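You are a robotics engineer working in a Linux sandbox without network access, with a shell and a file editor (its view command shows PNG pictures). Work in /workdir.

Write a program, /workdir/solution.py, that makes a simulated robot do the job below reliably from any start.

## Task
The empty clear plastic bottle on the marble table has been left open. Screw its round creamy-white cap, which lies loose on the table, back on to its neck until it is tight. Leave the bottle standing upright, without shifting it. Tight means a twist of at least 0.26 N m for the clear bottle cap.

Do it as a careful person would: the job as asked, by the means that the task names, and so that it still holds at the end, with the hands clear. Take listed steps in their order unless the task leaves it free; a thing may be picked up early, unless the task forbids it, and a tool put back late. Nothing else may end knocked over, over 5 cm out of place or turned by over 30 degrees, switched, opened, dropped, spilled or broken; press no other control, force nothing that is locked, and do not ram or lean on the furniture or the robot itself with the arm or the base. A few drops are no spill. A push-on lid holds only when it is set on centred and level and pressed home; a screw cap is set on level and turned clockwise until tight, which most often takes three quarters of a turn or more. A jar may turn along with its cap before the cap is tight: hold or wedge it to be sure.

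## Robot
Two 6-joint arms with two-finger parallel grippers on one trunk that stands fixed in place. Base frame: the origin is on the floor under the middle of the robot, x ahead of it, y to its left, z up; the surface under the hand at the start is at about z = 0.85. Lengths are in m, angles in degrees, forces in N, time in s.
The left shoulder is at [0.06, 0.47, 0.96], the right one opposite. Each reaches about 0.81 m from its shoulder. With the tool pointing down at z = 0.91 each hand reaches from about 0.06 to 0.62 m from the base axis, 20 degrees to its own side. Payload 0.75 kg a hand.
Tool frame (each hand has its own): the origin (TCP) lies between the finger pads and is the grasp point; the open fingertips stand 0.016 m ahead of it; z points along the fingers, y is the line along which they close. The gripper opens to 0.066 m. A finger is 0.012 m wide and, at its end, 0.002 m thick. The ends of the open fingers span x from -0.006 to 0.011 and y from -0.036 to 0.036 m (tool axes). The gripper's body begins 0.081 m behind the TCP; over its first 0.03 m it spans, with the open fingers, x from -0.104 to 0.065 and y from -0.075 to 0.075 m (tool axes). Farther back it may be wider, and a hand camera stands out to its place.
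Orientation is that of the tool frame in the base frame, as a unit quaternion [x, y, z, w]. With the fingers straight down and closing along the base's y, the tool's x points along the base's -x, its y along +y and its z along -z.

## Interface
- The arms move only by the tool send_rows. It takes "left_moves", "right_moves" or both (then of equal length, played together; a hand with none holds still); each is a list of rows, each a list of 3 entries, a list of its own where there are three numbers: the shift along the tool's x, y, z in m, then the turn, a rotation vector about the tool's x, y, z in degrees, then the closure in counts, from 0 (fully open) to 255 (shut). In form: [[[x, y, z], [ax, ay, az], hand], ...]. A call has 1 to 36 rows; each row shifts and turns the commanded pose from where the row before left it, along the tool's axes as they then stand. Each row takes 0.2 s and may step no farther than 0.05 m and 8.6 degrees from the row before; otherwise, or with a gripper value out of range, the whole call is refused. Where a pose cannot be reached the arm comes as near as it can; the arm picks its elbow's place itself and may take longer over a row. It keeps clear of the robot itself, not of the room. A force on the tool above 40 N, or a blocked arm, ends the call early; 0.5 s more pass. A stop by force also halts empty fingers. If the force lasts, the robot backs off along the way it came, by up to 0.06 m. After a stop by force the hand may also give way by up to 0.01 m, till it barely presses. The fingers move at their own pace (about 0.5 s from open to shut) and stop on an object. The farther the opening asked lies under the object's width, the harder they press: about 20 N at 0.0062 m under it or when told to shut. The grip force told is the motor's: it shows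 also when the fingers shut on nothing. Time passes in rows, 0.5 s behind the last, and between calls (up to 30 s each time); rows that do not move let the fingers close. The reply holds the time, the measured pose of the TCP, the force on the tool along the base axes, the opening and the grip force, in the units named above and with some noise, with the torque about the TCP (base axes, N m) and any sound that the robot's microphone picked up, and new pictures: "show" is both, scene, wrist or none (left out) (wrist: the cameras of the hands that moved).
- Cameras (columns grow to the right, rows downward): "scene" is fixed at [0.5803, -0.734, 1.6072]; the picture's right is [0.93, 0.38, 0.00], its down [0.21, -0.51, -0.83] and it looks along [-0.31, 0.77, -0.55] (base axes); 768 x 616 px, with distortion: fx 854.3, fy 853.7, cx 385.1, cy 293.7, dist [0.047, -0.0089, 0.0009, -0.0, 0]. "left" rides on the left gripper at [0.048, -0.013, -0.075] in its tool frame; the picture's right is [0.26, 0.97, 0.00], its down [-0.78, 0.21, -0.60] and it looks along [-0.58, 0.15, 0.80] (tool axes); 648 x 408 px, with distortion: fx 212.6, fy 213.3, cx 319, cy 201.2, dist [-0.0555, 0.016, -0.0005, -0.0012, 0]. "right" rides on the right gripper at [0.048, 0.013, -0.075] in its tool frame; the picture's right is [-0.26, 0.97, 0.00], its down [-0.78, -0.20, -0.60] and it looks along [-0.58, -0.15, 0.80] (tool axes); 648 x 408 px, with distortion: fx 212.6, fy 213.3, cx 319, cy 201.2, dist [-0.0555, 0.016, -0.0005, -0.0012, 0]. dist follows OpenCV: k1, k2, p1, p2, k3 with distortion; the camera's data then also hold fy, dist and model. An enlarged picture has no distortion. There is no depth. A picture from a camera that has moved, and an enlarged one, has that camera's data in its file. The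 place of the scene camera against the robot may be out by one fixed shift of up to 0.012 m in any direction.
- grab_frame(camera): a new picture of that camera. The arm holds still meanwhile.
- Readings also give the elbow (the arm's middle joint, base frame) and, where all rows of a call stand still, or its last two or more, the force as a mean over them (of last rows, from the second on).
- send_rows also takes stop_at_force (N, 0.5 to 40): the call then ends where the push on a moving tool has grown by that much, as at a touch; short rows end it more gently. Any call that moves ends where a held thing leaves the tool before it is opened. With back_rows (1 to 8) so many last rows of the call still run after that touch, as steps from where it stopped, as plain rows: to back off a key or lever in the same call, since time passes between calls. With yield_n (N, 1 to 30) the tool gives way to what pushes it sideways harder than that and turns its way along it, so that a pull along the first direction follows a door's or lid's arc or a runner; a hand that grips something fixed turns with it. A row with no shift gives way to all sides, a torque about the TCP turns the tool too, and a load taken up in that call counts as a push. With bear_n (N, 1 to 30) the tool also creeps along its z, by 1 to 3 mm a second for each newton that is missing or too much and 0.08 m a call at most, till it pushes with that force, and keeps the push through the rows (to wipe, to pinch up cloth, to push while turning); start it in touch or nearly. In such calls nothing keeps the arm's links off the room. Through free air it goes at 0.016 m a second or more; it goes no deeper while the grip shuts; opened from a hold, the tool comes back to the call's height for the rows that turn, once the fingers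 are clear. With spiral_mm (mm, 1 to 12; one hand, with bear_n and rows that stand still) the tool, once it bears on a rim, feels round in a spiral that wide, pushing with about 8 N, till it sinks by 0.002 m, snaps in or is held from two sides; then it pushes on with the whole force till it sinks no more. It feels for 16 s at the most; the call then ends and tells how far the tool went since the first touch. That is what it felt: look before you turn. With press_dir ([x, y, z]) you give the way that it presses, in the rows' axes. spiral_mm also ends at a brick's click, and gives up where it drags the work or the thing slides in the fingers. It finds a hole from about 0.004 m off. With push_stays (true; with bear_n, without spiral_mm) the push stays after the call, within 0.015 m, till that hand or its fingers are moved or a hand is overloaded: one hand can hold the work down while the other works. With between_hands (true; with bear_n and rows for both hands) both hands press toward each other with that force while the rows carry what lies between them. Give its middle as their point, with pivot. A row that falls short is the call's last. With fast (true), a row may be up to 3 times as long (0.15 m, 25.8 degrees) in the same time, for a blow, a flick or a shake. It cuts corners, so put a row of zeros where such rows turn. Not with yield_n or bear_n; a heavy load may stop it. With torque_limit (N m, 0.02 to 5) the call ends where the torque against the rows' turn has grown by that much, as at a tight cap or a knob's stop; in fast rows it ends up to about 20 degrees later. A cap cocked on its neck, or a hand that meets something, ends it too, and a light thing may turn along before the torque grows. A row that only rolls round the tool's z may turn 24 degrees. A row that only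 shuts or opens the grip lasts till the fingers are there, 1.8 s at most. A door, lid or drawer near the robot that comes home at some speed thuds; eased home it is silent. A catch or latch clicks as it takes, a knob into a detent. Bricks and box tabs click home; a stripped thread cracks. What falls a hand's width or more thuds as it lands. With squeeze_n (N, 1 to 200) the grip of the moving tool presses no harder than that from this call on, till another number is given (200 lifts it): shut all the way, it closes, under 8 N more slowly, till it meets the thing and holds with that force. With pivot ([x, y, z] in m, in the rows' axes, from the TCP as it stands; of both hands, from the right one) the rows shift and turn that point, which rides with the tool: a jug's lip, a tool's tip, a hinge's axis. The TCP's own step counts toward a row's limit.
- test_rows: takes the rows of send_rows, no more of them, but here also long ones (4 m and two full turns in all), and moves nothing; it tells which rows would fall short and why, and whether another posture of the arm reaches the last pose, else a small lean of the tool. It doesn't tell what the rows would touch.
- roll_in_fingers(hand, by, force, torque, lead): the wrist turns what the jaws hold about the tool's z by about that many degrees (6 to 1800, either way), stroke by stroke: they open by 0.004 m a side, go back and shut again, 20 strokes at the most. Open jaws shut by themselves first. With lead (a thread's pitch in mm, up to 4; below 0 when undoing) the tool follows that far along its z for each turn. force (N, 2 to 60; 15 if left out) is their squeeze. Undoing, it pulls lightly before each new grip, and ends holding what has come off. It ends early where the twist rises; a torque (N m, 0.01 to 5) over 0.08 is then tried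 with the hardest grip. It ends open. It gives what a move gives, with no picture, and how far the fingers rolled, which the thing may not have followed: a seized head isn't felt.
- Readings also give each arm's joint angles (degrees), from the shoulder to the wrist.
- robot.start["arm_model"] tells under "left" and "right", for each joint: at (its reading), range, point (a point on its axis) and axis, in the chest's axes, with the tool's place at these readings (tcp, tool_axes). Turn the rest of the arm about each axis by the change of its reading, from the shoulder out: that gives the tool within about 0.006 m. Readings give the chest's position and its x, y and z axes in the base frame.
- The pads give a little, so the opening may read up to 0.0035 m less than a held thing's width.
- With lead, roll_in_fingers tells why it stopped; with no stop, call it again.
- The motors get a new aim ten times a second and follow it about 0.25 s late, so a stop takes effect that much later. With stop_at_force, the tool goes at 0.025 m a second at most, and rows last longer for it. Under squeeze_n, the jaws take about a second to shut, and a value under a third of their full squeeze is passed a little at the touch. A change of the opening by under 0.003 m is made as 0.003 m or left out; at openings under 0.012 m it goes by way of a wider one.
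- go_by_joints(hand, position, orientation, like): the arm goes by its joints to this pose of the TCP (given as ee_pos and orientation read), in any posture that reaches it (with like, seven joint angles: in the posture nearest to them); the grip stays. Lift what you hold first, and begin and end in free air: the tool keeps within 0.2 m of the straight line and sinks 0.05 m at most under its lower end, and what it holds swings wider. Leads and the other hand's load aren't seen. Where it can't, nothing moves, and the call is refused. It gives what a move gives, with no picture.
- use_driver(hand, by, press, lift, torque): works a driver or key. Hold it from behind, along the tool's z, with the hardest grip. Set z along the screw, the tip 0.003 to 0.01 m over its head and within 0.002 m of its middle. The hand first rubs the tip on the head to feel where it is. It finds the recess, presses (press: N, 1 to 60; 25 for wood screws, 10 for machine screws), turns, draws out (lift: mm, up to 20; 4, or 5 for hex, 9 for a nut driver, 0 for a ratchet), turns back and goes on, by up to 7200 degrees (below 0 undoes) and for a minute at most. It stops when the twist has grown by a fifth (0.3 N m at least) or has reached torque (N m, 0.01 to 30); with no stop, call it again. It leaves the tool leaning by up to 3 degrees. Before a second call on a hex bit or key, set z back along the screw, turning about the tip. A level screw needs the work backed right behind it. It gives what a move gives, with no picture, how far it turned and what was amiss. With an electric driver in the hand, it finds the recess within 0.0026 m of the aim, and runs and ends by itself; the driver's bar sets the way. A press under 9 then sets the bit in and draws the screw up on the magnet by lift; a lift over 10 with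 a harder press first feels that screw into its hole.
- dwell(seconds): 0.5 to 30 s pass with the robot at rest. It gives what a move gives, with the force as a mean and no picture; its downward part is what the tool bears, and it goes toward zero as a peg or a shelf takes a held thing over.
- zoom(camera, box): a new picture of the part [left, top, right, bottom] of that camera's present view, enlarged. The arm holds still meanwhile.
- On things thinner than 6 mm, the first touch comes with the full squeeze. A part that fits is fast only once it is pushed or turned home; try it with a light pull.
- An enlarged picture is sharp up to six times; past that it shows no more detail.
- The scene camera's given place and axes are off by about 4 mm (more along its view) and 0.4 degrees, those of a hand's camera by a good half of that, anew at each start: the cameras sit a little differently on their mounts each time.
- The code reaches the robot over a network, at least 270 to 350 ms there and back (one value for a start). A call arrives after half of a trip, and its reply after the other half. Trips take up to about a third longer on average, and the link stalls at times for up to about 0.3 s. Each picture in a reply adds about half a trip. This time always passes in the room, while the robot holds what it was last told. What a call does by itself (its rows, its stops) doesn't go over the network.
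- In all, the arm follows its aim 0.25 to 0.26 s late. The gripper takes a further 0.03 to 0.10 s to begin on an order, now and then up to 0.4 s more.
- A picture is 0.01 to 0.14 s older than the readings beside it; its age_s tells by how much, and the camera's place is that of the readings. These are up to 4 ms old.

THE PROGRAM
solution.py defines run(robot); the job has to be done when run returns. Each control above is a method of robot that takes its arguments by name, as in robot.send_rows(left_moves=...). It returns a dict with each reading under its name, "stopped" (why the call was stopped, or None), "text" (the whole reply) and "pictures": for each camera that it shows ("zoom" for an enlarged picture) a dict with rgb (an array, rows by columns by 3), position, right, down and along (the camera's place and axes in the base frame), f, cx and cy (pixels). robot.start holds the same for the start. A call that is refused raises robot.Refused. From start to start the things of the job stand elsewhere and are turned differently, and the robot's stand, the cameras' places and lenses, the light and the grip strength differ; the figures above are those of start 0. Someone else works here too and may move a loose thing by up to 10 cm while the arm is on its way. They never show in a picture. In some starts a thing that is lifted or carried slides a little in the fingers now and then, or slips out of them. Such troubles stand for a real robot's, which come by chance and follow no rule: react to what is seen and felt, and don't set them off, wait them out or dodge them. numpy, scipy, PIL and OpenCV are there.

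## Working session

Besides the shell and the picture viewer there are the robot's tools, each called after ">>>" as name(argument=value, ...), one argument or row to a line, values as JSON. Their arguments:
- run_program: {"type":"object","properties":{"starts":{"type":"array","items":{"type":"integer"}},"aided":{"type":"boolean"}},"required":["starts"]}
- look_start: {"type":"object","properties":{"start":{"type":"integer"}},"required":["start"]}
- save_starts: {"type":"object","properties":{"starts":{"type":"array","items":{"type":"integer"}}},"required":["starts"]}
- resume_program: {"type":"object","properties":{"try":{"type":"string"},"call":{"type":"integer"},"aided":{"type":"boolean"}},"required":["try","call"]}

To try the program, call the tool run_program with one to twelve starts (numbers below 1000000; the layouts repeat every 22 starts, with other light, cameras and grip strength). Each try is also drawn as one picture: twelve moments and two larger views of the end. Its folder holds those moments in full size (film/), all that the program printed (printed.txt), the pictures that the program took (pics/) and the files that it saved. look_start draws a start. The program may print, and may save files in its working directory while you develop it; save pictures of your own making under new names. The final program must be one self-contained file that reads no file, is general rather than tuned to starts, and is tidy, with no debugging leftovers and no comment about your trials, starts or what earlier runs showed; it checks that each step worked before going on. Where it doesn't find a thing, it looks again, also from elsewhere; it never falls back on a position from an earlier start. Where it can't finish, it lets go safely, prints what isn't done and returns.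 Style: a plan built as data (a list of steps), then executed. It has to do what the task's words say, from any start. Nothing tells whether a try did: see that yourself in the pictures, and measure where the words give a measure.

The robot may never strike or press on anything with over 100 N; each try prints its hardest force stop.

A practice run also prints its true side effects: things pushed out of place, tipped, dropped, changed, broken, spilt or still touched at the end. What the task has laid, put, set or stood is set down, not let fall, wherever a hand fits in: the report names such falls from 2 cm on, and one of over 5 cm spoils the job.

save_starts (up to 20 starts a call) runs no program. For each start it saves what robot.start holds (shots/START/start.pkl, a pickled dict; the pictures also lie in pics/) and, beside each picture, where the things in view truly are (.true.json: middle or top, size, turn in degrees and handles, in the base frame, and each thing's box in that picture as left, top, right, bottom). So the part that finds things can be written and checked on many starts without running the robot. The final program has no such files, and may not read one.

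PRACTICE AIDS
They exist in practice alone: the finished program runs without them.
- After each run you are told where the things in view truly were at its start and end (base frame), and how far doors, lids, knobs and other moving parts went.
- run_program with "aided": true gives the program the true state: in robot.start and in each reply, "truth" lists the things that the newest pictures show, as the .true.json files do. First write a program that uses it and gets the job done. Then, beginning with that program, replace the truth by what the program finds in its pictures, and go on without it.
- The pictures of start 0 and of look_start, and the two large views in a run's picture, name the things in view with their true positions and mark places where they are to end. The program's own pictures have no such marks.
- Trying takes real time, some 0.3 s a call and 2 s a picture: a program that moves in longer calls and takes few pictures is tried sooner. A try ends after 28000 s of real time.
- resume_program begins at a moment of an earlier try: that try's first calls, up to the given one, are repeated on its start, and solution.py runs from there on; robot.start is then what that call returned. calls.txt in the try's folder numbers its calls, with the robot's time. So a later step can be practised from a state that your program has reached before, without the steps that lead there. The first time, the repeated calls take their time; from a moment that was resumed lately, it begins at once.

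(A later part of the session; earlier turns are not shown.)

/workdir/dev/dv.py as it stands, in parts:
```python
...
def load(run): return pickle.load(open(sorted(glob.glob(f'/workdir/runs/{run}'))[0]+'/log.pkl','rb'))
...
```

```bash
cd /workdir && dev/lg 048_start6 | grep -E '^\[(28[2-8]|29[7-9]|30[0-5])\] settle' | cut -c1-130; python - <<'E'
import pickle,numpy as np
from scipy.spatial.transform import Rotation as R
np.set_printoptions(precision=3,suppress=True,linewidth=200)
L=pickle.load(open('runs/048_start6/log.pkl','rb'))
for i in [288,289,290,291,305,306,307,308,309,310,311,312]:
    s=L[i]['state']; print(i,s['left_ee_pos'],s['left_joint angles'],'F',s['left_contact_force'],'T',s['left_wrist_torque'],s['left_width'],'| F',s['right_contact_force'],s['right_wrist_torque'])
E
```

```text
[282] settle left [ 1.1 -0.1 0.9] [0. 0. 0.] [ 1.5 -10.4 -3.8 -0.8 3. 2.1]
[283] settle left [ 0.2 -0.1 -1.8] [ 0.1 -0.2 0.1] [ 1.5 -10.4 -4.7 -0.8 4. 2.1]
[284] settle left [-0.8 0.7 2. ] [ 0.1 -0.2 0.1] [ 1.5 -10.1 -4.7 -0.7 3.5 2. ]
[285] settle left [0.9 0.7 2.4] [ 0.2 0.3 -0.4] [ 1.4 -10.1 -4.7 -0.6 3.5 2.2]
[286] settle left [0.9 0.9 2.6] [-0.1 0.3 0.2] [ 1.3 -10. -4.7 -0.8 3.5 2. ]
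[287] settle left [0.5 0.6 2.3] [-0. 0.2 0.2] [ 1.3 -9.8 -4.7 -0.8 3.5 1.8]
[288] settle left [ 0. -0.7 -0.6] [-0. 0. -0.2] [ 1.3 -9.5 -4.7 -0.8 3.5 2.1]
[297] settle left [ 0.6 -0.4 1. ] [-0.1 -0. 0.2] [ 1.9 -12.6 -4.3 -1.1 3.7 2.4]
[298] settle left [1.1 0.8 0.8] [ 0.2 -0. -0.3] [ 1.7 -12.6 -5. -1.1 4.4 2.4]
[299] settle left [0.4 1.3 1.2] [ 0. -0.2 -0.2] [ 1.6 -12.6 -5. -1.1 4.4 2.5]
[300] settle left [-0.2 -0.4 1.6] [ 0.1 -0.3 0.1] [ 1.6 -12.6 -4.3 -1.1 3.8 2.5]
[301] settle left [-0.4 0.6 -1.8] [-0.4 -0. 0.2] [ 1.7 -12.6 -4.6 -1.5 3.9 2.5]
[302] settle left [ 0.2 -1.6 3.3] [ 0.3 0.3 -0. ] [ 1.8 -12.3 -4.6 -1.3 3.9 2.5]
[303] settle left [0.1 0.5 4. ] [0.2 0. 0.1] [ 1.8 -12.3 -3.9 -1.2 3.6 2.3]
[304] settle left [-1.5 1.4 -2.6] [-0.2 -0. -0.1] [ 1.7 -12.2 -4.9 -1.2 4.2 2.4]
288 [0.4544, 0.0963, 0.9708] [41.5, 33.7, 0.0, 58.1, 5.6, 80.4, -23.1] F [-11.2, 8.9, -2.0] T [-0.05, 0.01, 0.05] 0.0573 | F [0.6, -0.1, 9.1] [0.05, -0.04, -0.04]
289 [0.4548, 0.0964, 0.9712] [41.5, 33.8, 0.0, 57.7, 5.5, 80.7, -23.2] F [2.0, -3.6, 1.1] T [0.43, 0.16, 0.06] 0.0426 | F [0.8, -1.1, 9.6] [0.1, -0.12, 0.06]
290 [0.4549, 0.0963, 0.9713] [40.2, 35.0, 0.0, 55.8, 8.9, 82.9, -47.8] F [-7.5, 7.2, 6.2] T [0.47, 0.79, 0.05] 0.0426 | F [-0.1, -1.4, 8.7] [0.04, -0.15, 0.02]
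291 [0.4564, 0.095, 0.9704] [39.2, 37.3, 0.0, 52.1, 11.7, 86.2, -73.0] F [-2.7, 2.1, 20.0] T [0.54, 0.43, 0.04] 0.0428 | F [0.2, -0.8, 8.3] [0.03, 0.0, 0.0]
305 [0.454, 0.0951, 0.9727] [41.6, 34.0, 0.0, 57.1, 5.5, 81.3, -22.9] F [-18.8, 15.7, -6.1] T [-0.27, -0.19, 0.02] 0.0568 | F [1.2, 1.0, 8.2] [-0.01, -0.05, 0.03]
306 [0.4554, 0.0956, 0.9727] [41.4, 33.9, 0.0, 57.2, 5.7, 81.0, -23.0] F [11.1, -9.4, 7.5] T [0.38, 0.21, -0.02] 0.0428 | F [0.7, -0.6, 9.1] [-0.04, -0.02, 0.06]
307 [0.4552, 0.0959, 0.9728] [40.6, 34.5, 0.0, 56.3, 7.7, 82.2, -36.0] F [11.7, -9.0, 8.7] T [0.15, 0.26, -0.4] 0.0428 | F [0.0, -1.3, 10.9] [-0.07, 0.16, 0.36]
308 [0.4546, 0.0969, 0.9736] [39.8, 35.7, 0.0, 54.2, 9.7, 84.7, -53.1] F [12.6, -8.6, 6.9] T [0.07, 0.43, -0.27] 0.0428 | F [-0.3, -1.4, 10.3] [-0.08, 0.27, 0.19]
309 [0.4558, 0.0981, 0.9734] [39.5, 36.3, 0.0, 53.2, 10.1, 85.9, -56.6] F [17.2, -11.9, 10.3] T [0.18, 0.21, -0.17] 0.0423 | F [1.2, 0.0, 9.4] [0.18, 0.15, 0.1]
310 [0.4559, 0.0999, 0.9735] [39.2, 36.9, 0.0, 52.0, 10.5, 87.3, -63.6] F [17.6, -11.7, 11.5] T [0.29, 0.44, -0.24] 0.0421 | F [0.5, 0.5, 9.4] [0.1, 0.12, 0.15]
311 [0.4555, 0.1002, 0.9738] [39.2, 36.9, 0.0, 52.0, 10.5, 87.5, -65.7] F [-9.0, 6.6, 0.0] T [-0.08, -0.04, 0.28] 0.0421 | F [0.9, 0.7, 8.6] [0.15, 0.01, -0.2]
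312 [0.4566, 0.0998, 0.9733] [38.9, 37.5, 0.0, 51.2, 11.3, 88.1, -68.9] F [12.0, -8.6, 14.6] T [0.34, 0.64, 0.44] 0.0421 | F [0.2, 0.4, 9.6] [-0.07, 0.14, -0.41]
```

```bash
cd /workdir; ls; ls src dev; wc -l src/*; cat src/p3*
```

```text
dev
pics
runs
shots
solution.py
src
start0
view
dev:
an1.py
an10.py
an10b.py
an11.py
an11b.py
an12.py
an13.py
an14.py
an15.py
an16.py
an17.py
an18.py
an19.py
an2.py
an20.py
an21.py
an22.py
an23.py
an24.py
an25.py
an26.py
an3.py
an4.py
an5.py
an6.py
an7.py
an8.py
an9.py
c1.py
c2.py
dist.py
ds.py
dv.py
e1.py
e2.py
e3.py
e4.py
e5.py
e6.py
e7.py
final
final_041.py
fits.py
idx.py
kin.py
lg
lib0.py
lib1.py
mc.py
mk
mont.py
p4_staged.py
patch1.py
patch2.py
show.py
show2.py
sights.py
sm.py
t1.py
t2.py
t3.py
t4.py
t5.py
t6.py
t7.py
t8.py
v29
v39
vis0.py
vis1.py
vis2.py

src:
hook.py
p1.py
p2.py
p3.py
p4.py
p5.py
x1.py
x2.py
x3.py
x4.py
x5.py
x6.py
x7.py
x8.py
x9.py
   52 src/hook.py
   95 src/p1.py
  341 src/p2.py
  311 src/p3.py
  194 src/p4.py
  618 src/p5.py
    4 src/x1.py
   16 src/x2.py
   32 src/x3.py
   17 src/x4.py
   20 src/x5.py
   22 src/x6.py
   16 src/x7.py
   14 src/x8.py
   22 src/x9.py
 1774 total
# ---------------------------------------------------------------- the robot

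class Link:
    """The robot, with its newest readings."""

    def __init__(self, robot):
        self.robot, self.readings = robot, dict(robot.start)

    def call(self, control, **arguments):
        try:
            reply = getattr(self.robot, control)(**arguments)
        except self.robot.Refused as refusal:
            raise Failed(f'the robot refused: {refusal}') from refusal
        self.readings.update(reply)
        return reply


class Camera:
    """The fixed camera."""
    doubt = (0.003, 0.002, 0.2)

    def __init__(self, link, name):
        self.link, self.name = link, name

    def place(self, eye, axes):
        return eye, axes

    def take(self, control, **arguments):
        data, = self.link.call(control, camera=self.name, **arguments)['pictures'].values()
        axes = Rotation.from_matrix(np.array([data['right'], data['down'], data['along']])).as_matrix()
        return Picture(data, *self.place(np.array(data['position'], float), axes))

    def frame(self):
        return self.take('grab_frame')

    def close_up(self, frame, point, radius):
        """An enlarged picture of the ball round a point; `frame` is this camera's whole view."""
        size = np.array(frame.grey.shape[::-1])
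        rim = frame.pixel(point + radius * np.vstack([frame.axes[:2], -frame.axes[:2]]))
        half = size * np.clip((np.ptp(rim, axis=0) / size).max(), 1 / 6, 0.98) / 2
        middle = np.clip((rim.min(0) + rim.max(0)) / 2, half, size - half)
        return self.take('zoom', box=[int(v) for v in (*(middle - half), *(middle + half))])


class HandCamera(Camera):
    """A hand's camera; `shift` is where it truly sits against its given place, in the tool frame."""
    doubt = (0.004, 0.006, 2.5)

    def __init__(self, arm):
        super().__init__(arm.link, arm.side)
        self.arm, self.shift = arm, np.zeros(3)

    def place(self, eye, axes):
        tcp, tool = self.arm.pose()
        return tcp + self.arm.level @ (eye - tcp) + tool @ self.shift, axes @ self.arm.level.T

    @cached_property
    def window(self):
        """A picture in the tool frame whose mask leaves out its border and the open fingers."""
        frame, (tcp, tool) = self.frame(), self.arm.pose()
        window = Picture(frame.data, tool.T @ (frame.eye - tcp), frame.axes @ tool)
        cv2.rectangle(window.mask, (0, 0), window.mask.shape[::-1], 0, 30)
        for side in (1, -1):
            window.hide(finger_points(OPEN, side, (0, 55, 70)))
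        return window

    def share_seen(self, points, position, axes):
        """The share of some points that would be in view with the open hand at a pose."""
        pixels = self.window.pixel((points - position) @ axes)
        return float(cv2.remap(self.window.mask, pixels[None], None, cv2.INTER_NEAREST).mean())


class Arm:
    """One arm. Orientations are true ones: `level` turns what the motors read into them."""
    JOINTS = [0, 1, 3, 4, 5, 6]
    SLACK = np.array([0.05, 0.8, 0.4, 0.1, 0.15, 0.1])  # half the play that friction leaves a joint
    NIMBLE = [0, 3, 4, 5]                                # the joints with little of it
    WRIST, REACH = 0.2, 0.59                             # TCP to wrist, and wrist to shoulder at most

    def __init__(self, link, side):
        self.link, self.side = link, side
        model, chest = link.readings['arm_model'][side], np.array(link.readings['chest position'])
        self.home_joints = np.array(model['at'])[self.JOINTS]
        self.joint_axes = unit(np.array(model['axis'])[self.JOINTS])
        self.joint_points = np.array(model['point'])[self.JOINTS] + chest
        self.limits = np.array(model['range'])[self.JOINTS]
        self.home = np.array(model['tcp']) + chest, Rotation.from_matrix(np.array(model['tool_axes']).T).as_matrix()
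        self.shoulder = self.joint_points[1]
        self.level = np.eye(3)
        self.camera = HandCamera(self)
        self.closure = 0
        self.aim = self.joints()                          # the joint angles last commanded
        self.sag = np.array([0, -0.4, 0, 0, -0.1, 0])     # aim less angle, in the middle of the play

    def read(self, name):
        return np.array(self.link.readings[f'{self.side}_{name}'])

    def pose(self):
        return self.read('ee_pos'), self.level @ Rotation.from_quat(self.read('orientation')).as_matrix()

    def heading(self, point):
        return bearing(point - self.shoulder)

    # Kinematics

    def forward(self, joints):
        """Position, orientation and Jacobian (per radian) of the tool, and where the joints are."""
        rotation, shift, axes, points = np.eye(3), np.zeros(3), [], []
        for axis, point, step in zip(self.joint_axes, self.joint_points,
                                     turn(self.joint_axes * (joints - self.home_joints)[:, None])):
            axes.append(rotation @ axis)
            points.append(rotation @ point + shift)
            shift = shift + rotation @ (point - step @ point)
            rotation = rotation @ step
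        position = rotation @ self.home[0] + shift
        jacobian = np.vstack([np.cross(axes, position - np.array(points)).T, np.transpose(axes)])
        return position, self.level @ rotation @ self.home[1], jacobian, points

    def inverse(self, position, axes, joints):
        """The joint angles near the given ones for a pose, or None."""
        weight = np.array([1, 1, 1, 0.2, 0.2, 0.2])
        for _ in range(60):
            at, facing_now, jacobian, _ = self.forward(joints)
            error = weight * np.r_[position - at, np.radians(self.level.T @ turn_vector(axes @ facing_now.T))]
            if length(error) < 2e-5:
                return joints
            jacobian = weight[:, None] * jacobian
            step = np.degrees(np.linalg.solve(jacobian.T @ jacobian + 1e-5 * np.eye(6), jacobian.T @ error))
            joints = joints + step / max(1, np.abs(step).max() / 15)
        return None

    def joints(self):
        read = self.read('joint angles')[self.JOINTS]
        exact = self.inverse(*self.pose(), read)
        return read if exact is None else exact

    def reaches(self, position, axes):
        return length(position - self.WRIST * (self.level.T @ axes)[:, 2] - self.shoulder) < self.REACH

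    def posture_for(self, position, axes, margin=10):
        """Joint angles for a pose, with the elbow up and a margin to their ends, or None."""
        swivel = self.home_joints[0] + self.joint_axes[0, 2] * (self.heading(position) - self.heading(self.home[0]))
        for pitch in (80, -45):
            joints = self.inverse(position, axes, np.array([swivel, 15, 85, 0, pitch, 0.0]))
            if joints is None or abs(wrap(joints[3])) > 80:
                continue
            joints = wrap(joints)
            if joints[4] < 0 and abs(joints[3]) > 25:  # a forearm rolled right over keeps the wrist bent the usual way
                joints = wrap(joints * [1, 1, 1, 1, -1, 1] + [0, 0, 0, 180, 0, 180])
            if np.minimum(joints - self.limits[:, 0], self.limits[:, 1] - joints).min() > margin:
                return joints
        return None

    def posture(self, position, axes):
        joints = self.posture_for(position, axes, margin=0)
        if joints is None:
            raise Failed(f'the {self.side} hand cannot reach {np.round(position, 2)}')
        return joints

    def pointing_at(self, point, distance=0.0, roll=0.0):
        """The steepest pose within reach in which the hand points at a point from a distance."""
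        for lean in range(0, 80, 2):
            axes = hand_axes(self.heading(point), lean, roll)
            if self.reaches(point - distance * axes[:, 2], axes):
                break
        return point - distance * axes[:, 2], axes

    def nearest(self, position, axes):
        """The pose, drawn towards the shoulder as far as the reach asks, or the wrist of a hand that points back."""
        inward = unit((self.shoulder - position) * FLAT)
        for distance in np.arange(0, 0.3, 0.005):
            drawn = position + distance * inward
            if self.reaches(drawn, axes) and (axes[:, 2] @ inward < 0.1 or self.posture_for(drawn, axes, 4) is not None):
                break
        return drawn, axes

    def body(self, joints):
        """Points that fill the hand and the forearm in a posture."""
        position, axes, _, points = self.forward(joints)
        forearm = np.linspace(position - self.WRIST * axes[:, 2], points[2], 12)
        rods = [forearm + offset for offset in 0.035 * np.vstack([np.eye(3), -np.eye(3)])]
        return np.vstack([position + OPEN_HAND @ axes.T, *rods])

    # Motion

    def send(self, aims, **options):
        """Run the joints through a list of aims. Gives the last reply."""
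        poses = [self.forward(aim)[:2] for aim in [self.aim, *aims]]
        rows = [[(old.T @ (to - at)).tolist(), turn_vector(old.T @ new).tolist(), self.closure]
                for (at, old), (to, new) in zip(poses, poses[1:])]
        before = self.joints()
        for first in range(0, len(rows), 36):
            reply = self.link.call('send_rows', **{f'{self.side}_moves': rows[first:first + 36]}, **options)
            if reply['stopped'] or 'out of reach' in reply['text']:
                self.aim = self.joints()
                return reply
        self.aim = np.array(aims[-1])
        now = self.joints()
        if 'bear_n' in options:
            self.aim = now + self.sag
        else:
            lag, moved = self.aim - now, now - before
            self.sag = np.where(np.abs(moved) > 0.2, lag - np.sign(moved) * self.SLACK, self.sag)
            self.sag = np.clip(self.sag, lag - 1.5 * self.SLACK, lag + 1.5 * self.SLACK)
        return reply

    def drive(self, aims, step, **options):
        """Move along aims, in rows no longer than step."""
        path = [self.aim]
        for aim in aims:
            start, count = path[-1], 1
            while True:
                piece = np.linspace(start, aim, count + 1)
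                poses = [self.forward(joints) for joints in piece]
                if all(length(a[0] - b[0]) < step and length(turn_vector(a[1].T @ b[1])) < 8.4
                       for a, b in zip(poses, poses[1:])):
                    break
                count += 1 + count // 4
            path.extend(piece[1:])
        reply = self.send(path[1:] + path[-1:], **options)
        if reply['stopped']:
            raise Failed(f'the {self.side} hand was stopped on its way')

    def aim_for(self, joints):
        return joints + self.sag + self.SLACK * np.clip((joints - self.joints()) / 0.1, -1, 1)

    def swing(self, position, axes, step=0.04):
        """Go to a pose by the joints."""
        joints = self.posture(position, axes)
        if joints[4] * self.aim[4] > 0:
            return self.drive([self.aim_for(joints)], step)
        # The wrist bends through straight on the way, which rows of poses cannot describe.
        reply = self.link.call('go_by_joints', hand=self.side, position=position.tolist(), like=np.insert(joints, 2, 0).tolist(),
                               orientation=Rotation.from_matrix(self.level.T @ axes).as_quat().tolist())
        DBG('by joints', joints, self.joints(), reply['time_s'])  #DBG
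        if reply['stopped']:
            self.aim = self.joints()
            raise Failed(f'the {self.side} hand was stopped on its way')
        self.aim = joints

    def slide(self, position, axes, step=0.025, **options):
        """Go to a pose in a straight line."""
        start, old = self.pose()
        first = joints = self.joints()
        rotation = turn_vector(old.T @ axes)
        count = int(max(length(position - start) / 0.02, length(rotation) / 8)) + 1
        path = []
        for share in np.arange(1, count + 1) / count:
            joints = self.inverse(start + share * (position - start), old @ turn(share * rotation), joints)
            if joints is None:
                raise Failed(f'the {self.side} hand cannot reach {np.round(position, 2)}')
            path.append(joints)
        self.drive([b + self.sag + self.SLACK * np.clip((b - a) / 0.1, -1, 1)
                    for a, b in zip([first, *path], path)], step, **options)

    def settle(self, position, axes, across=0.0008, along=0.002, angle=0.7):
        """Work off what friction has left of a move, with the nimble joints alone where they will do."""
        for _ in range(8):
            at, now = self.pose()
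            weight = np.zeros((6, 6))
            weight[:3, :3] = now.T / np.array([across, across, along])[:, None]
            weight[3:, 3:] = np.eye(3) / np.radians(angle)
            error = weight @ np.r_[position - at, np.radians(self.level.T @ turn_vector(axes @ now.T))]
            DBG('settle', self.side, (now.T @ (position - at) * 1000).round(1), turn_vector(now.T @ axes).round(1), self.sag.round(1))  #DBG
            if length(error[:3]) < 1 and length(error[3:]) < 1.2:
                return
            joints = self.joints()
            jacobian = weight @ self.forward(joints)[2]
            step = np.zeros(6)
            step[self.NIMBLE] = np.linalg.lstsq(jacobian[:, self.NIMBLE], error, rcond=None)[0]
            if length(jacobian @ step - error) > 0.9:
                step = np.linalg.solve(jacobian.T @ jacobian + 10 * np.eye(6), jacobian.T @ error)
            step, lag = np.degrees(step), self.aim - joints
            lead = np.where(step > 0, np.maximum(lag, self.sag + self.SLACK), np.minimum(lag, self.sag - self.SLACK))
            self.drive([joints + np.where(np.abs(step) > 0.03, step + lead, self.sag)], 0.02)

    def go(self, position, axes, step=0.025, **tolerances):
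        self.slide(position, axes, step)
        self.settle(position, axes, **tolerances)

    def shift(self, by):
        """Move the aim of a hand that is held fast."""
        row = [(self.pose()[1].T @ by).tolist(), [0, 0, 0], self.closure]
        self.link.call('send_rows', **{f'{self.side}_moves': [row] + [[[0, 0, 0], *row[1:]]] * 2})
        self.aim = self.joints() + self.sag

    def lightly_down(self):
        """The options of a move that bears down lightly."""
        return dict(bear_n=4, press_dir=(self.pose()[1].T @ -UP).tolist())

    def press(self, seconds, **options):
        self.send([self.aim] * round(seconds / 0.2), **self.lightly_down(), **options)

    def twist(self, angle, pivot, **options):
        """Turn clockwise about the vertical through a point of the tool. Gives angle and torque."""
        before = self.pose()[1]
        down, count, still = before.T @ -UP, int(np.ceil(abs(angle) / 8)), [0, 0, 0]
        rows = [[still, (down * angle / count).tolist(), self.closure]] * count + [[still, still, self.closure]] * 2
        self.link.call('send_rows', **{f'{self.side}_moves': rows}, pivot=pivot.tolist(),
                       press_dir=(np.sign(angle) * down).tolist(), **options)
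        self.aim = self.joints() + self.sag
        axes = self.pose()[1]
        return -turn_vector(axes @ before.T)[2], -(self.level @ self.read('wrist_torque')) @ axes[:, 2] / down[2]

    def grip(self, opening, squeeze=40):
        """Open or shut the fingers where the hand is. Gives the opening they came to."""
        self.closure = int(round(255 * (1 - opening / OPEN)))
        self.send([self.joints() + self.sag], squeeze_n=squeeze)
        return float(self.read('width'))
```

```bash
cd /workdir; cat src/p5*
```

```text
# ---------------------------------------------------------------- the job

THREAD = 270  # the turn from seated to tight, roughly
TWIST = 0.36  # N m beyond free running; tight is 0.26
SHOULDER_WIDTHS = (0.042, 0.062)  # openings at which the fingers have the bottle's shoulder
SEARCH_CENTRES = [(0.36, 0.0), (0.56, 0.0), (0.3, 0.24), (0.3, -0.24), (0.52, 0.24), (0.52, -0.24)]
HOLDER_WAY = [(0.19, 0.2), (0.075, 0.105), (0.035, 0.1), (0.0, 0.1), (0.0, HOLD_HEIGHT)]  # standoff and height


class Job:
    def __init__(self, robot):
        self.link = Link(robot)
        self.arms = [Arm(self.link, side) for side in ('left', 'right')]
        self.scene, self.table = Camera(self.link, 'scene'), TableMap()
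        self.worker, self.holder = self.arms
        self.bottle = None          # where its foot is
        self.cap = None             # its pose when last seen out of the fingers
        self.carried = None         # its pose in the tool frame, while it is carried
        self.rest = None            # the pose in which a carried cap can be set down
        self.turned = 0.0           # how far it has been turned on the neck
        self.offset = np.zeros(3)   # the holder's true place less the one it reads
        self.hold = None            # where the holder reads the bottle's foot to be
        self.stroke = None          # lean, and first and last heading, of a stroke of the screwing
        self.neck_level = None      # the working hand's levelling over the neck

    def planner(self):
        return Planner(self.arms, self.bottle, self.table.clutter(self.cap))

    def nearer_arm(self, point):
        return min(self.arms, key=lambda arm: length(arm.shoulder - point))

    def work_with(self, arm):
        self.worker, self.holder = self.arms if arm is self.arms[0] else self.arms[::-1]
        self.offset = np.zeros(3)

    # Looking

    def confirm(self, camera, frame, thing, guess, doubt=None):
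        """Fit a thing in an enlarged picture of where it is thought to be. Gives the fit or None."""
        doubt = doubt or camera.doubt
        picture = camera.close_up(frame, guess.at(thing.middle), thing.size + 2 * doubt[0])
        fit = fit_near(picture, thing, guess, doubt, tries=6)
        DBG.fit(picture, thing, fit, camera.name)  #DBG
        return fit if fit.score > thing.sure and thing.shading_fits(picture, fit) else None

    def search(self, camera, thing, centre, reach=0.13):
        """Look for a thing on the table round a centre. Gives the fit or None."""
        frame = camera.frame()
        self.table.add(frame)
        if not frame.shows(centre + np.vstack([np.zeros(3), np.eye(3), -np.eye(3)]) * reach / 2).any():
            return None
        picture = camera.close_up(frame, centre + thing.middle * UP, reach + thing.size)
        fits = [refine(picture, thing, pose, camera.doubt, 1.0)
                for pose in likely_poses(picture, thing, centre, reach, most=10)]
        DBG('search', thing.name, camera.name, centre, [(round(f.score, 2), round(tilt_of(f.axis))) for f in sorted(fits, key=lambda f: -f.score)][:6])  #DBG
        tried = []
        for fit in best_first(fits):
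            if fit.score < 0.6 * thing.sure or len(tried) == 4:
                break
            if all(length(fit.foot - other.foot) > 0.004 or fit.axis @ other.axis < 0.9 for other in tried):
                tried.append(fit)
                if found := self.confirm(camera, frame, thing, fit):
                    return found
        return None

    def find(self, thing, last):
        """How a thing rests on the table: by the fixed camera, or else by a hand's camera from above."""
        centres = [np.array([x, y, TABLE]) for x, y in SEARCH_CENTRES]
        if last is not None:
            centres = [np.r_[last[:2], TABLE], *sorted(centres, key=lambda c: length(c - last))]
        for centre in centres:
            if fit := self.search(self.scene, thing, centre):
                place, ray = fit.settled().ground(), fit.foot - self.scene.frame().eye
                place = place + ray * (TABLE - place[2]) / ray[2]
                unmoved = last is not None and length(place - last) < 0.03  # a hand's close look was more exact
                return resting(last if unmoved else place, fit.settled().axis)
        for centre in centres:
            arm = self.nearer_arm(centre)
            self.travel(arm, *arm.pointing_at(centre + 0.27 * UP - 0.13 * direction(arm.heading(centre))))
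            fit = self.search(arm.camera, thing, centre)
            self.park(arm)
            if fit:
                return resting(np.r_[fit.settled().ground()[:2], TABLE], fit.settled().axis)
        raise Failed(f'the {thing.name} is nowhere to be seen')

    def level_by(self, bottle):
        """Level the working hand by a fit of the upright bottle, and note where that is."""
        tcp, correction = self.worker.pose()[0], upright(bottle.axis)
        self.worker.level = correction @ self.worker.level
        self.bottle = tcp + correction @ (bottle.foot - tcp)

    def view_bottle(self, doubt, hidden=None):
        """Look at the bottle from above, past the carried cap if that is `hidden`."""
        camera, guess = self.worker.camera, Fit(self.bottle, UP)
        picture = camera.close_up(camera.frame(), guess.at(BOTTLE.middle), BOTTLE.size + 2 * doubt[0])
        if hidden is not None:
            picture.hide(hidden.points(CAP_BODY))
        guesses = [guess, *likely_poses(picture, NEAR_BOTTLE, self.bottle, reach=0.045, most=1)]
        fit = best_first(fit_near(picture, NEAR_BOTTLE, guess, doubt, tries=5) for guess in guesses)[0]
        DBG.fit(picture, BOTTLE, fit, 'view')  #DBG
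        if fit.score < NEAR_BOTTLE.sure or length((fit.at(MOUTH) - self.bottle) * FLAT) > 0.016:
            raise Failed('the bottle is not where it was', resume='clear the view')
        self.level_by(fit)

    def view_holder(self, doubt):
        """See how far the holder truly stands from where it reads, against the bottle; this also levels it."""
        arm, (position, axes) = self.worker, self.holder.pose()
        guess, opening = position + self.offset, self.holder.read('width')
        fingers = guess + np.vstack([finger_points(opening, side, (0, 10, 20, 35)) for side in (1, -1)]) @ axes.T
        poses = Planner.views(arm, self.bottle, fingers, guess + OPEN_HAND @ axes.T)
        pictures, feet = [], []
        for pose in sorted(poses, key=lambda pose: length(arm.posture(*pose) - arm.joints())):
            self.travel(arm, *pose)
            self.view_bottle((0.003, 0.003, 1.0))
            pictures.append(arm.camera.close_up(arm.camera.frame(), guess, 0.05 + doubt))
            feet.append(self.bottle)
        self.bottle = np.mean(feet, 0)
        for picture, foot in zip(pictures, feet):
            picture.eye, picture.contrast = picture.eye + self.bottle - foot, 0.4
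        seen, seen_axes, score = fit_fingers(pictures, guess, axes, opening, doubt)
        DBG.fingers(pictures, seen, seen_axes, opening, score, position, axes)  #DBG
        if score < 0.33:
            raise Failed('the holding hand is not to be seen beside the bottle')
        self.holder.level = seen_axes @ axes.T @ self.holder.level
        self.offset = seen - position
        self.hold = self.bottle - self.offset

    def sight_cap(self):
        """See from the working hand where the cap lies. Gives how far that is from where it was thought to be."""
        arm, before = self.worker, self.cap
        self.travel(arm, *arm.pointing_at(before.ground() + 0.03 * UP, 0.17))
        fit = self.search(arm.camera, CAP, before.ground(), reach=0.045)
        if not fit or fit.settled().axis @ before.axis < 0.9:
            raise Failed('the cap is not where it was', resume='clear the view')
        self.cap = fit.settled()
        return self.cap.ground() - before.ground()

    def view_cap(self, doubt):
        """Look at the cap from close by, and note where it is. Gives the fit or None."""
        camera = self.worker.camera
        fit = self.confirm(camera, camera.frame(), NEAR_CAP, self.cap, doubt)
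        if fit:
            self.cap = fit.settled()
        return fit

    def note_carried(self, cap, rest):
        position, axes = self.worker.pose()
        self.carried, self.rest = Fit(axes.T @ (cap.foot - position), axes.T @ cap.axis), rest

    def view_carried(self):
        """See how the cap lies in the fingers. Gives its pose in the base frame."""
        arm = self.worker
        self.check_grip()
        position, axes = arm.pose()
        guess, frame = Fit(position + axes @ self.carried.foot, axes @ self.carried.axis), arm.camera.frame()
        fit = (self.confirm(arm.camera, frame, NEAR_CAP, guess, (0.002, 0.002, 3.0))
               or self.confirm(arm.camera, frame, NEAR_CAP, guess, (0.005, 0.005, 8.0)) or guess)
        self.note_carried(fit, self.rest)
        DBG('carried', self.carried.at(0.008), np.degrees(np.arcsin(self.carried.axis[:2])))  #DBG
        return fit

    def view_neck(self):
        """See the neck under the carried cap. Gives the way from the middle of the mouth to that of the cap's rim."""
        cap, camera, guess = self.view_carried(), self.worker.camera, Fit(self.bottle, UP)
        picture = camera.close_up(camera.frame(), guess.at(NECK.middle), NECK.size)
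        picture.hide(cap.points(CAP_BODY))
        fit = fit_near(picture, NECK, guess, (0.003, 0.001, 0.5), tries=8)
        DBG.fit(picture, NECK, fit, 'neck')  #DBG
        if fit.score < NECK.sure:
            raise Failed('the neck is not to be seen under the cap')
        self.bottle = fit.at(CAP_SEAT) - CAP_SEAT * UP
        miss = cap.at(CAP_MIDDLE) - self.bottle - (MOUTH + CAP_MIDDLE) * UP
        DBG.truth(f'miss {(miss * 1000).round(1)} piv {np.degrees(np.arcsin(self.carried.axis[0])):.0f} ')  #DBG
        return miss

    def has_cap(self):
        return self.worker.closure == 255 and abs(self.worker.read('width') - CAP_WIDTH) < 0.003

    def check_grip(self):
        if not self.has_cap():
            raise Failed('the cap is not in the fingers', resume='clear the view')

    # Moving about

    def rise(self, arm, height=0.2):
        position, axes = arm.pose()
        if position[2] < TABLE + height - 0.01:
            arm.slide(*arm.nearest(np.r_[position[:2], TABLE + height], axes))

    def travel(self, arm, position, axes):
        """Swing a hand to a pose: by a higher way, if the direct one passes near the bottle or the other arm."""
        other, = (a for a in self.arms if a is not arm)
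        things = [other.body(other.joints()) + self.offset * (other is self.holder)]
        obstacles = cKDTree(np.vstack(things + ([] if self.bottle is None else [self.bottle + BOTTLE_SKIN])))
        for height in (0, 0.16, 0.19, 0.23, 0.27):
            start, end = (arm.nearest(np.r_[p[:2], max(p[2], TABLE + height)], a) if height else (p, a)
                          for p, a in (arm.pose(), (position, axes)))
            way = np.linspace(arm.posture(*start) if height else arm.joints(), arm.posture(*end), 16)
            gaps = [gap(obstacles, arm.body(joints)) for joints in way]
            if min(gaps) > min(0.018, 0.8 * gaps[0], 0.8 * gaps[-1]):
                break
        DBG('travel', arm.side, height, np.round([gaps[0], min(gaps), gaps[-1]], 3))  #DBG
        if height:
            self.rise(arm, height)
        arm.swing(*end)
        if end[0][2] > position[2]:
            arm.slide(position, axes)

    def park(self, arm):
        """Take a hand that is in free air up and out to its own side."""
        self.rise(arm)
        self.travel(arm, *arm.pointing_at(np.array([0.24, 0.6 * arm.shoulder[1], TABLE + 0.27])))

    def over(self, position, axes):
        """The pose from which the working hand comes down to one on the table."""
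        return self.worker.nearest(position + 0.15 * UP - 0.05 * axes[:, 2] * FLAT, axes)

    def holder_way(self):
        return [hold_pose(self.holder, self.hold, *stage) for stage in HOLDER_WAY]

    def open_holder(self):
        """Stop pressing on the bottle, then open."""
        for _ in range(4):
            if self.holder.read('contact_force')[2] > 2:
                self.holder.shift(0.004 * UP)
        self.holder.grip(OPEN)
        DBG.truth(f'holder open {self.holder.pose()[0]} {self.holder.read("contact_force")}')  #DBG

    def release_bottle(self):
        """If the holder is at the bottle: open it and back it out along its fingers."""
        holder = self.holder
        position, axes = holder.pose()
        if tilt_of(-axes[:, 2]) > 75 and position[2] < TABLE + 0.14:
            if holder.closure:
                self.open_holder()
            position, axes = position + 0.01 * UP, holder.pose()[1]
            holder.go(position, axes, across=0.004, along=0.006, angle=3.0)
            DBG.truth(f'holder up {holder.pose()[0]} {holder.read("contact_force")}')  #DBG
            holder.slide(position - 0.07 * axes[:, 2] + 0.01 * UP, axes, step=0.012)
            holder.slide(position - 0.14 * axes[:, 2] + 0.07 * UP, axes)

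    # Handling the cap

    def take_cap(self, grasp):
        """Come down on the cap by sight, pinch it and lift it."""
        arm = self.worker
        position, axes = pinch_pose(self.cap, grasp.heading, grasp.lean)
        self.travel(arm, *self.over(position, axes))
        for distance, doubt in ((0.04, (0.005, 0.005, 2.5)), (0.018, (0.002, 0.002, 2.0))):
            arm.slide(*arm.nearest(position - distance * (axes[:, 2] - 0.3 * UP), axes))
            if not self.view_cap(doubt):
                raise Failed('the cap is not where it was')
            position, axes = pinch_pose(self.cap, grasp.heading, grasp.lean)
        arm.go(position, axes, step=0.008, across=0.0015, along=0.003, angle=1.5)
        arm.press(seconds=1.6)
        DBG.truth('before pick')  #DBG
        arm.grip(SHUT)
        DBG.truth(f'picked {arm.read("width")} {arm.read("grip_force")}')  #DBG
        self.check_grip()
        position, axes = arm.pose()
        self.note_carried(self.cap, rest=(position, axes))
        arm.slide(*arm.nearest(position + 0.03 * UP, axes))
        DBG.truth('lifted')  #DBG
        self.view_carried()

    def put_cap_down(self):
        """Empty the working hand: a cap that it carries is set down on the table."""
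        arm = self.worker
        if self.carried and self.has_cap():
            position, axes = self.rest
            self.rise(arm, 0.15)
            self.travel(arm, *self.over(position, axes))
            arm.slide(*arm.nearest(position + 0.025 * UP, axes))
            arm.go(position + 0.012 * UP, axes, step=0.008, across=0.004, along=0.004, angle=2.0)
            arm.press(seconds=3)
            DBG.truth('set down')  #DBG
            arm.grip(OPEN)
            DBG.truth('opened')  #DBG
            arm.slide(*arm.nearest(arm.pose()[0] + 0.04 * UP, axes), step=0.01)
            DBG.truth('off')  #DBG
        elif arm.closure:
            arm.grip(OPEN)
< truncated lines 283-300 >
...* UP, axes), step=0.01)

    def pass_cap(self, rest):
        """Pass an upended cap to the other hand, which so gets it from the top and can set it down at `rest`."""
        giver, taker, side = self.worker, self.holder, np.sign(self.worker.shoulder[1])
        lean = 90 + np.degrees(np.arctan2(self.carried.axis[0], self.carried.axis[2])) / 2
        giving, taking = hand_axes(-90 * side, lean), hand_axes(90 * side, lean, roll=90 * side)
        position, ahead = MEETING - giving @ self.carried.at(CAP_MIDDLE), taking[:, 2]
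        self.park(giver)
        self.travel(giver, position + 0.08 * ahead * FLAT, giving)
        self.travel(taker, MEETING - 0.09 * ahead, taking)
        giver.slide(position, giving)
        try:
            offered, camera = self.view_carried(), taker.camera
            picture = camera.close_up(camera.frame(), offered.foot, TILE / 2 + CAP.size)
            cap = best_first(refine(picture, CAP, pose, camera.doubt, 1.0) for pose in matches(picture, CAP, offered))[0]
            for distance in (0.045, 0.02, 0.003):
                guess = Fit(cap.at(CAP_HEIGHT) - CAP_HEIGHT * offered.axis, offered.axis)
                cap = self.confirm(camera, camera.frame(), NEAR_CAP, guess, (0.003, 0.004, 3.0))
                if not cap:
                    raise Failed('the cap is not to be seen in the other hand')
                taker.go(cap.at(CAP_MIDDLE) - taking @ PINCH - distance * ahead, taking, step=0.012, across=0.002, angle=2.0)
            DBG.truth('before take')  #DBG
            if abs(taker.grip(SHUT) - CAP_WIDTH) > 0.003:
                raise Failed('the other hand did not get the cap')
            self.work_with(taker)
            self.note_carried(cap, rest)
        finally:
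            self.holder.grip(OPEN)
            position, axes = self.holder.pose()
            self.holder.slide(position - 0.09 * axes[:, 2], axes)
            DBG.truth('passed')  #DBG
        self.park(giver)

    def move_cap(self, move):
        """Bring the cap to a better place or lie."""
        self.work_with(move.arm)
        start = self.cap.ground()
        if min(length(place - self.bottle) for place in (start, move.result.ground())) < 0.14:
            self.survey_bottle()
        error = self.sight_cap()
        if move.kind == 'drag':
            return self.drag_cap(move.grasp, move.result.ground() - start)
        self.take_cap(move.grasp)
        result = Fit(move.result.foot + error, move.result.axis)
        rest = pinch_pose(result, move.setting.heading, move.setting.lean)
        if move.kind == 'pass':
            self.pass_cap(rest)
        self.cap, self.rest = result, rest
        self.put_cap_down()

    def carry_lean(self):
        return np.degrees(np.arctan2(-self.carried.axis[0], -self.carried.axis[2]))

    def carry_pose(self, foot):
        """The pose that holds the carried cap level at a place."""
        for more in range(0, 40, 2):
            axes = hand_axes(self.worker.heading(self.bottle), self.carry_lean() + more)
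            position = foot + CAP_MIDDLE * UP - axes @ self.carried.at(CAP_MIDDLE)
            if self.worker.reaches(position, axes):
                break
        return position, axes

    def take_seated_cap(self, heading, lean):
        """Come down round the cap on the neck and shut the fingers."""
        arm = self.worker
        arm.slide(*screw_pose(self.cap.foot + 0.016 * UP, heading, lean))
        fit = self.view_cap((0.002, 0.002, 2.0))
        if not fit or tilt_of(fit.axis) > 8:
            raise Failed('the cap does not sit level on the neck')
        arm.go(*screw_pose(self.cap.foot, heading, lean), step=0.008, across=0.001, along=0.0015, angle=1.0)
        DBG.truth('before regrip')  #DBG
        arm.grip(SHUT)
        if not self.has_cap():
            raise Failed('the fingers did not get the cap on the neck')

    def leave_seated_cap(self):
        arm = self.worker
        arm.grip(AJAR)
        position, axes = arm.pose()
        arm.slide(*arm.nearest(position + 0.016 * UP, axes))

    # The steps

    def clear_view(self):
        self.put_cap_down()
        self.rise(self.worker)
        self.release_bottle()
        for arm in (self.worker, self.holder):
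            self.park(arm)

    def find_things(self):
        self.bottle = self.find(BOTTLE, self.bottle).foot
        self.cap = self.find(CAP, self.cap and self.cap.ground())

    def choose_hands(self):
        """Give the cap to the hand that has it easier; if neither can fetch it as it lies, move it first."""
        for _ in range(5):
            planner = self.planner()
            _, arm = planner.worker(self.cap)
            DBG('hands', _, arm and arm.side, self.cap.ground(), self.cap.axis)  #DBG
            if arm:
                return self.work_with(arm)
            move = planner.move(self.cap) if any(planner.strokes.values()) else None
            if move is None:
                break
            DBG('move', move.cost, move.kind, move.arm.side, move.grasp, move.setting, move.result.ground(), move.result.axis)  #DBG
            self.move_cap(move)
            self.clear_view()
            self.find_things()
        self.work_with(self.nearer_arm(self.bottle))
        self.survey_bottle()  # the next try goes by this more exact place
        raise Failed('as the things stand, the hands cannot both hold the bottle and bring the cap')

    def survey_bottle(self):
        arm = self.worker
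        self.travel(arm, *arm.pointing_at(self.bottle, 0.21))
        fit = self.search(arm.camera, NEAR_BOTTLE, self.bottle, reach=0.045)
        if not fit:
            raise Failed('the bottle is not where it was')
        self.level_by(fit)
        self.travel(arm, *arm.pointing_at(self.bottle, 0.17))
        self.view_bottle((0.003, 0.003, 1.0))

    def measure_neck(self):
        """Find the neck against the hand's roll axis: views from two sides cancel the camera's own error."""
        arm, rows, places, levels = self.worker, [], [], []
        for roll in roll_range(arm):
            self.travel(arm, *arm.pointing_at(self.bottle + 0.04 * UP, 0.11, roll))
            self.view_bottle((0.003, 0.002, 1.0))
            rows.append(np.c_[np.eye(3), -arm.pose()[1][:, :2]])
            places.append(self.bottle)
            levels.append(arm.level)
        solution = np.linalg.lstsq(np.vstack(rows), np.concatenate(places), rcond=None)[0]
        self.bottle = solution[:3]
        arm.camera.shift[:2] += solution[3:]
        DBG('neck', solution, turn_vector(levels[0]), turn_vector(levels[1]))  #DBG
        arm.level = self.neck_level = Rotation.from_matrix(np.array(levels)).mean().as_matrix()

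    def line_up_holder(self):
        """Bring the holder up to the bottle by sight, note its way there, and take it out of the way again."""
        holder, self.hold = self.holder, self.bottle
        holder.level = np.eye(3)
        self.travel(holder, *self.holder_way()[0])
        holder.slide(*self.holder_way()[1])
        self.view_holder(0.01)
        holder.go(*self.holder_way()[2], step=0.012, across=0.002, along=0.004, angle=1.5)
        self.view_holder(0.003)
        for pose in self.holder_way()[1::-1]:
            holder.slide(*pose)
        self.park(holder)

    def pick_cap(self):
        self.put_cap_down()
        self.rise(self.worker, 0.15)
        self.sight_cap()
        planner = self.planner()
        grasp, self.stroke = planner.fetch(self.worker, self.cap), planner.strokes[self.worker]
        DBG('grasp', grasp and np.round([grasp.cost, grasp.heading, grasp.lean], 1), round(self.worker.heading(self.cap.foot)))  #DBG
        if not grasp:
            raise Failed(f'the {self.worker.side} hand cannot get at the cap', resume='clear the view')
        self.take_cap(grasp)

    def carry_cap(self):
        self.rise(self.worker, 0.14)
        DBG.truth('up')  #DBG
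        self.travel(self.worker, *self.carry_pose(lookout(self.worker, self.bottle, self.carry_lean())))
        DBG.truth('over')  #DBG
        self.view_bottle((0.004, 0.004, 1.5), hidden=self.view_carried())

    def hold_bottle(self):
        holder, (far, near, close, astride, there) = self.holder, self.holder_way()
        self.travel(holder, *far)
        holder.slide(*near)
        holder.go(*close, step=0.012, across=0.002, along=0.004, angle=1.5)
        self.view_bottle((0.004, 0.004, 1.5), hidden=self.view_carried())
        for _ in range(3):
            holder.go(*astride, step=0.01, across=0.002, along=0.003, angle=1.5)
            holder.go(*there, step=0.005, across=0.0015, along=0.003, angle=1.2)
            DBG.truth('before grip')  #DBG
            if not SHOULDER_WIDTHS[0] < holder.grip(SHUT, squeeze=5) < SHOULDER_WIDTHS[1]:
                break
            DBG.truth(f'light grip {holder.read("width")}')  #DBG
            holder.grip(SHUT, squeeze=20)
            holder.send([holder.aim] * 8, bear_n=4, press_dir=[1, 0, 0], push_stays=True)
            DBG.truth(f'pressed {holder.read("width")} {holder.pose()[0]} {holder.read("contact_force")}')  #DBG
            if holder.read('width') > SHOULDER_WIDTHS[0]:
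                return
            self.open_holder()  # the fingers have slid up the slope of the shoulder
        raise Failed('the fingers did not get the bottle by its shoulder')

    def set_cap_on(self):
        """Centre the cap over the mouth by sight and lower it; where it stays on the rim, feel for the way on."""
        arm = self.worker
        self.view_bottle((0.004, 0.004, 1.5), hidden=self.view_carried())
        for _ in range(5):
            position, axes = self.carry_pose(self.bottle + (MOUTH + 0.004) * UP)
            for _ in range(4):
                arm.go(position, axes, step=0.01)
                miss = self.view_neck()
                position = arm.pose()[0] - miss + 0.004 * UP
                if length(miss[:2]) < 0.0012:
                    break
            arm.slide(position - 0.009 * UP, axes, step=0.002)
            DBG('down')  #DBG
            miss = self.view_neck()
            if miss[2] < -0.003:
                arm.press(seconds=2.4)
            elif length(miss[:2]) < 0.0035:
                DBG('spiral')  #DBG
                arm.press(seconds=2, spiral_mm=3)
            if self.view_neck()[2] < CAP_SEAT - MOUTH + 0.003:
                position, axes = arm.pose()
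                self.cap, self.carried, self.turned = Fit(position + axes @ self.carried.foot, UP), None, 0.0
                DBG.truth('released')  #DBG
                return
            arm.slide(position + 0.005 * UP, axes, step=0.005)
        raise Failed('the cap does not go over the neck')

    def screw_cap(self):
        arm, free, twists = self.worker, [], [0.0]
        self.leave_seated_cap()
        arm.level = self.neck_level
        lean, first, last = self.stroke
        DBG('stroke', lean, first, last)  #DBG
        while self.turned < 3 * THREAD:
            self.take_seated_cap(first, lean)
            left, tight = first - last, False
            while left > 3 and not tight:
                if free and (self.turned > THREAD - 45 or twists[-1] > 0.12):
                    angle, torque = arm.twist(4, GRASP, bear_n=4)
                else:
                    angle, torque = arm.twist(min(left, 24), GRASP, bear_n=4, torque_limit=0.25)
                    free.append(torque)
                left, self.turned = left - max(angle, 2), self.turned + angle
                twists.append(torque - min(np.median(free), 0.2))
                tight = np.mean(twists[-2:]) > TWIST or twists[-1] > TWIST + 0.12
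                DBG.truth(f'turned {self.turned:.0f} torque {torque:.2f} twist {twists[-1]:.2f} holder {self.holder.read("wrist_torque")[2]}')  #DBG
            self.leave_seated_cap()
            if tight:
                if self.turned < THREAD - 70:
                    raise Failed('the cap jams before it is home')
                return
        raise Failed('the cap does not get tight')

    def let_go(self):
        arm = self.worker
        arm.grip(OPEN)
        position, axes = arm.pose()
        arm.slide(*arm.nearest(position - 0.04 * axes[:, 2], axes))
        DBG.truth('worker up')  #DBG
        self.release_bottle()
        DBG.truth('holder out')  #DBG

    def check_result(self):
        fit = self.view_cap((0.004, 0.003, 2.0))
        if not fit or tilt_of(fit.axis) > 8:
            raise Failed('the cap is not to be seen level on the upright bottle')

    def withdraw(self):
        self.clear_view()
        DBG.truth('end')  #DBG

    def stand_down(self):
        """Let go of everything and take the hands away, as far as that can be done."""
        for action in (self.put_cap_down, lambda: self.rise(self.worker), self.release_bottle, self.clear_view):
            with suppress(Failed):
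                action()


# ---------------------------------------------------------------- the plan

@dataclass(frozen=True)
class Step:
    name: str
    action: Callable
    resume: str  # the step to go on from if this one fails


PLAN = [
    Step('clear the view', Job.clear_view, resume='clear the view'),
    Step('find the bottle and the cap', Job.find_things, resume='clear the view'),
    Step('choose the hands', Job.choose_hands, resume='clear the view'),
    Step('look the bottle over', Job.survey_bottle, resume='clear the view'),
    Step('measure the neck', Job.measure_neck, resume='clear the view'),
    Step('line up the holding hand', Job.line_up_holder, resume='clear the view'),
    Step('pick up the cap', Job.pick_cap, resume='pick up the cap'),
    Step('carry the cap to the bottle', Job.carry_cap, resume='clear the view'),
    Step('hold the bottle', Job.hold_bottle, resume='clear the view'),
    Step('set the cap on the neck', Job.set_cap_on, resume='clear the view'),
    Step('screw the cap tight', Job.screw_cap, resume='screw the cap tight'),
    Step('let go', Job.let_go, resume='let go'),
    Step('check the result', Job.check_result, resume='check the result'),
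    Step('withdraw the hands', Job.withdraw, resume='withdraw the hands'),
]

FAILURES_PER_STEP, FAILURES_IN_ALL = 5, 14


def run(robot):
    job, names = Job(robot), [step.name for step in PLAN]
    index, failures = 0, Counter()
    while index < len(PLAN):
        step = PLAN[index]
        DBG('==', step.name, job.link.readings['time_s'])  #DBG
        try:
            step.action(job)
            DBG.keep(job, f'k{index}')  #DBG
            index += 1
        except Failed as failure:
            print(f'Could not {step.name}: {failure}.')
            DBG('FAILED', failure); DBG.truth('')  #DBG
            failures[step.name] += 1
            if failures[step.name] == FAILURES_PER_STEP or sum(failures.values()) == FAILURES_IN_ALL:
                job.stand_down()
                print(f'Not done: {", ".join(names[index:])}.')
                return
            index = names.index(failure.resume or step.resume)
    print('The cap is tight on the upright bottle.')
```

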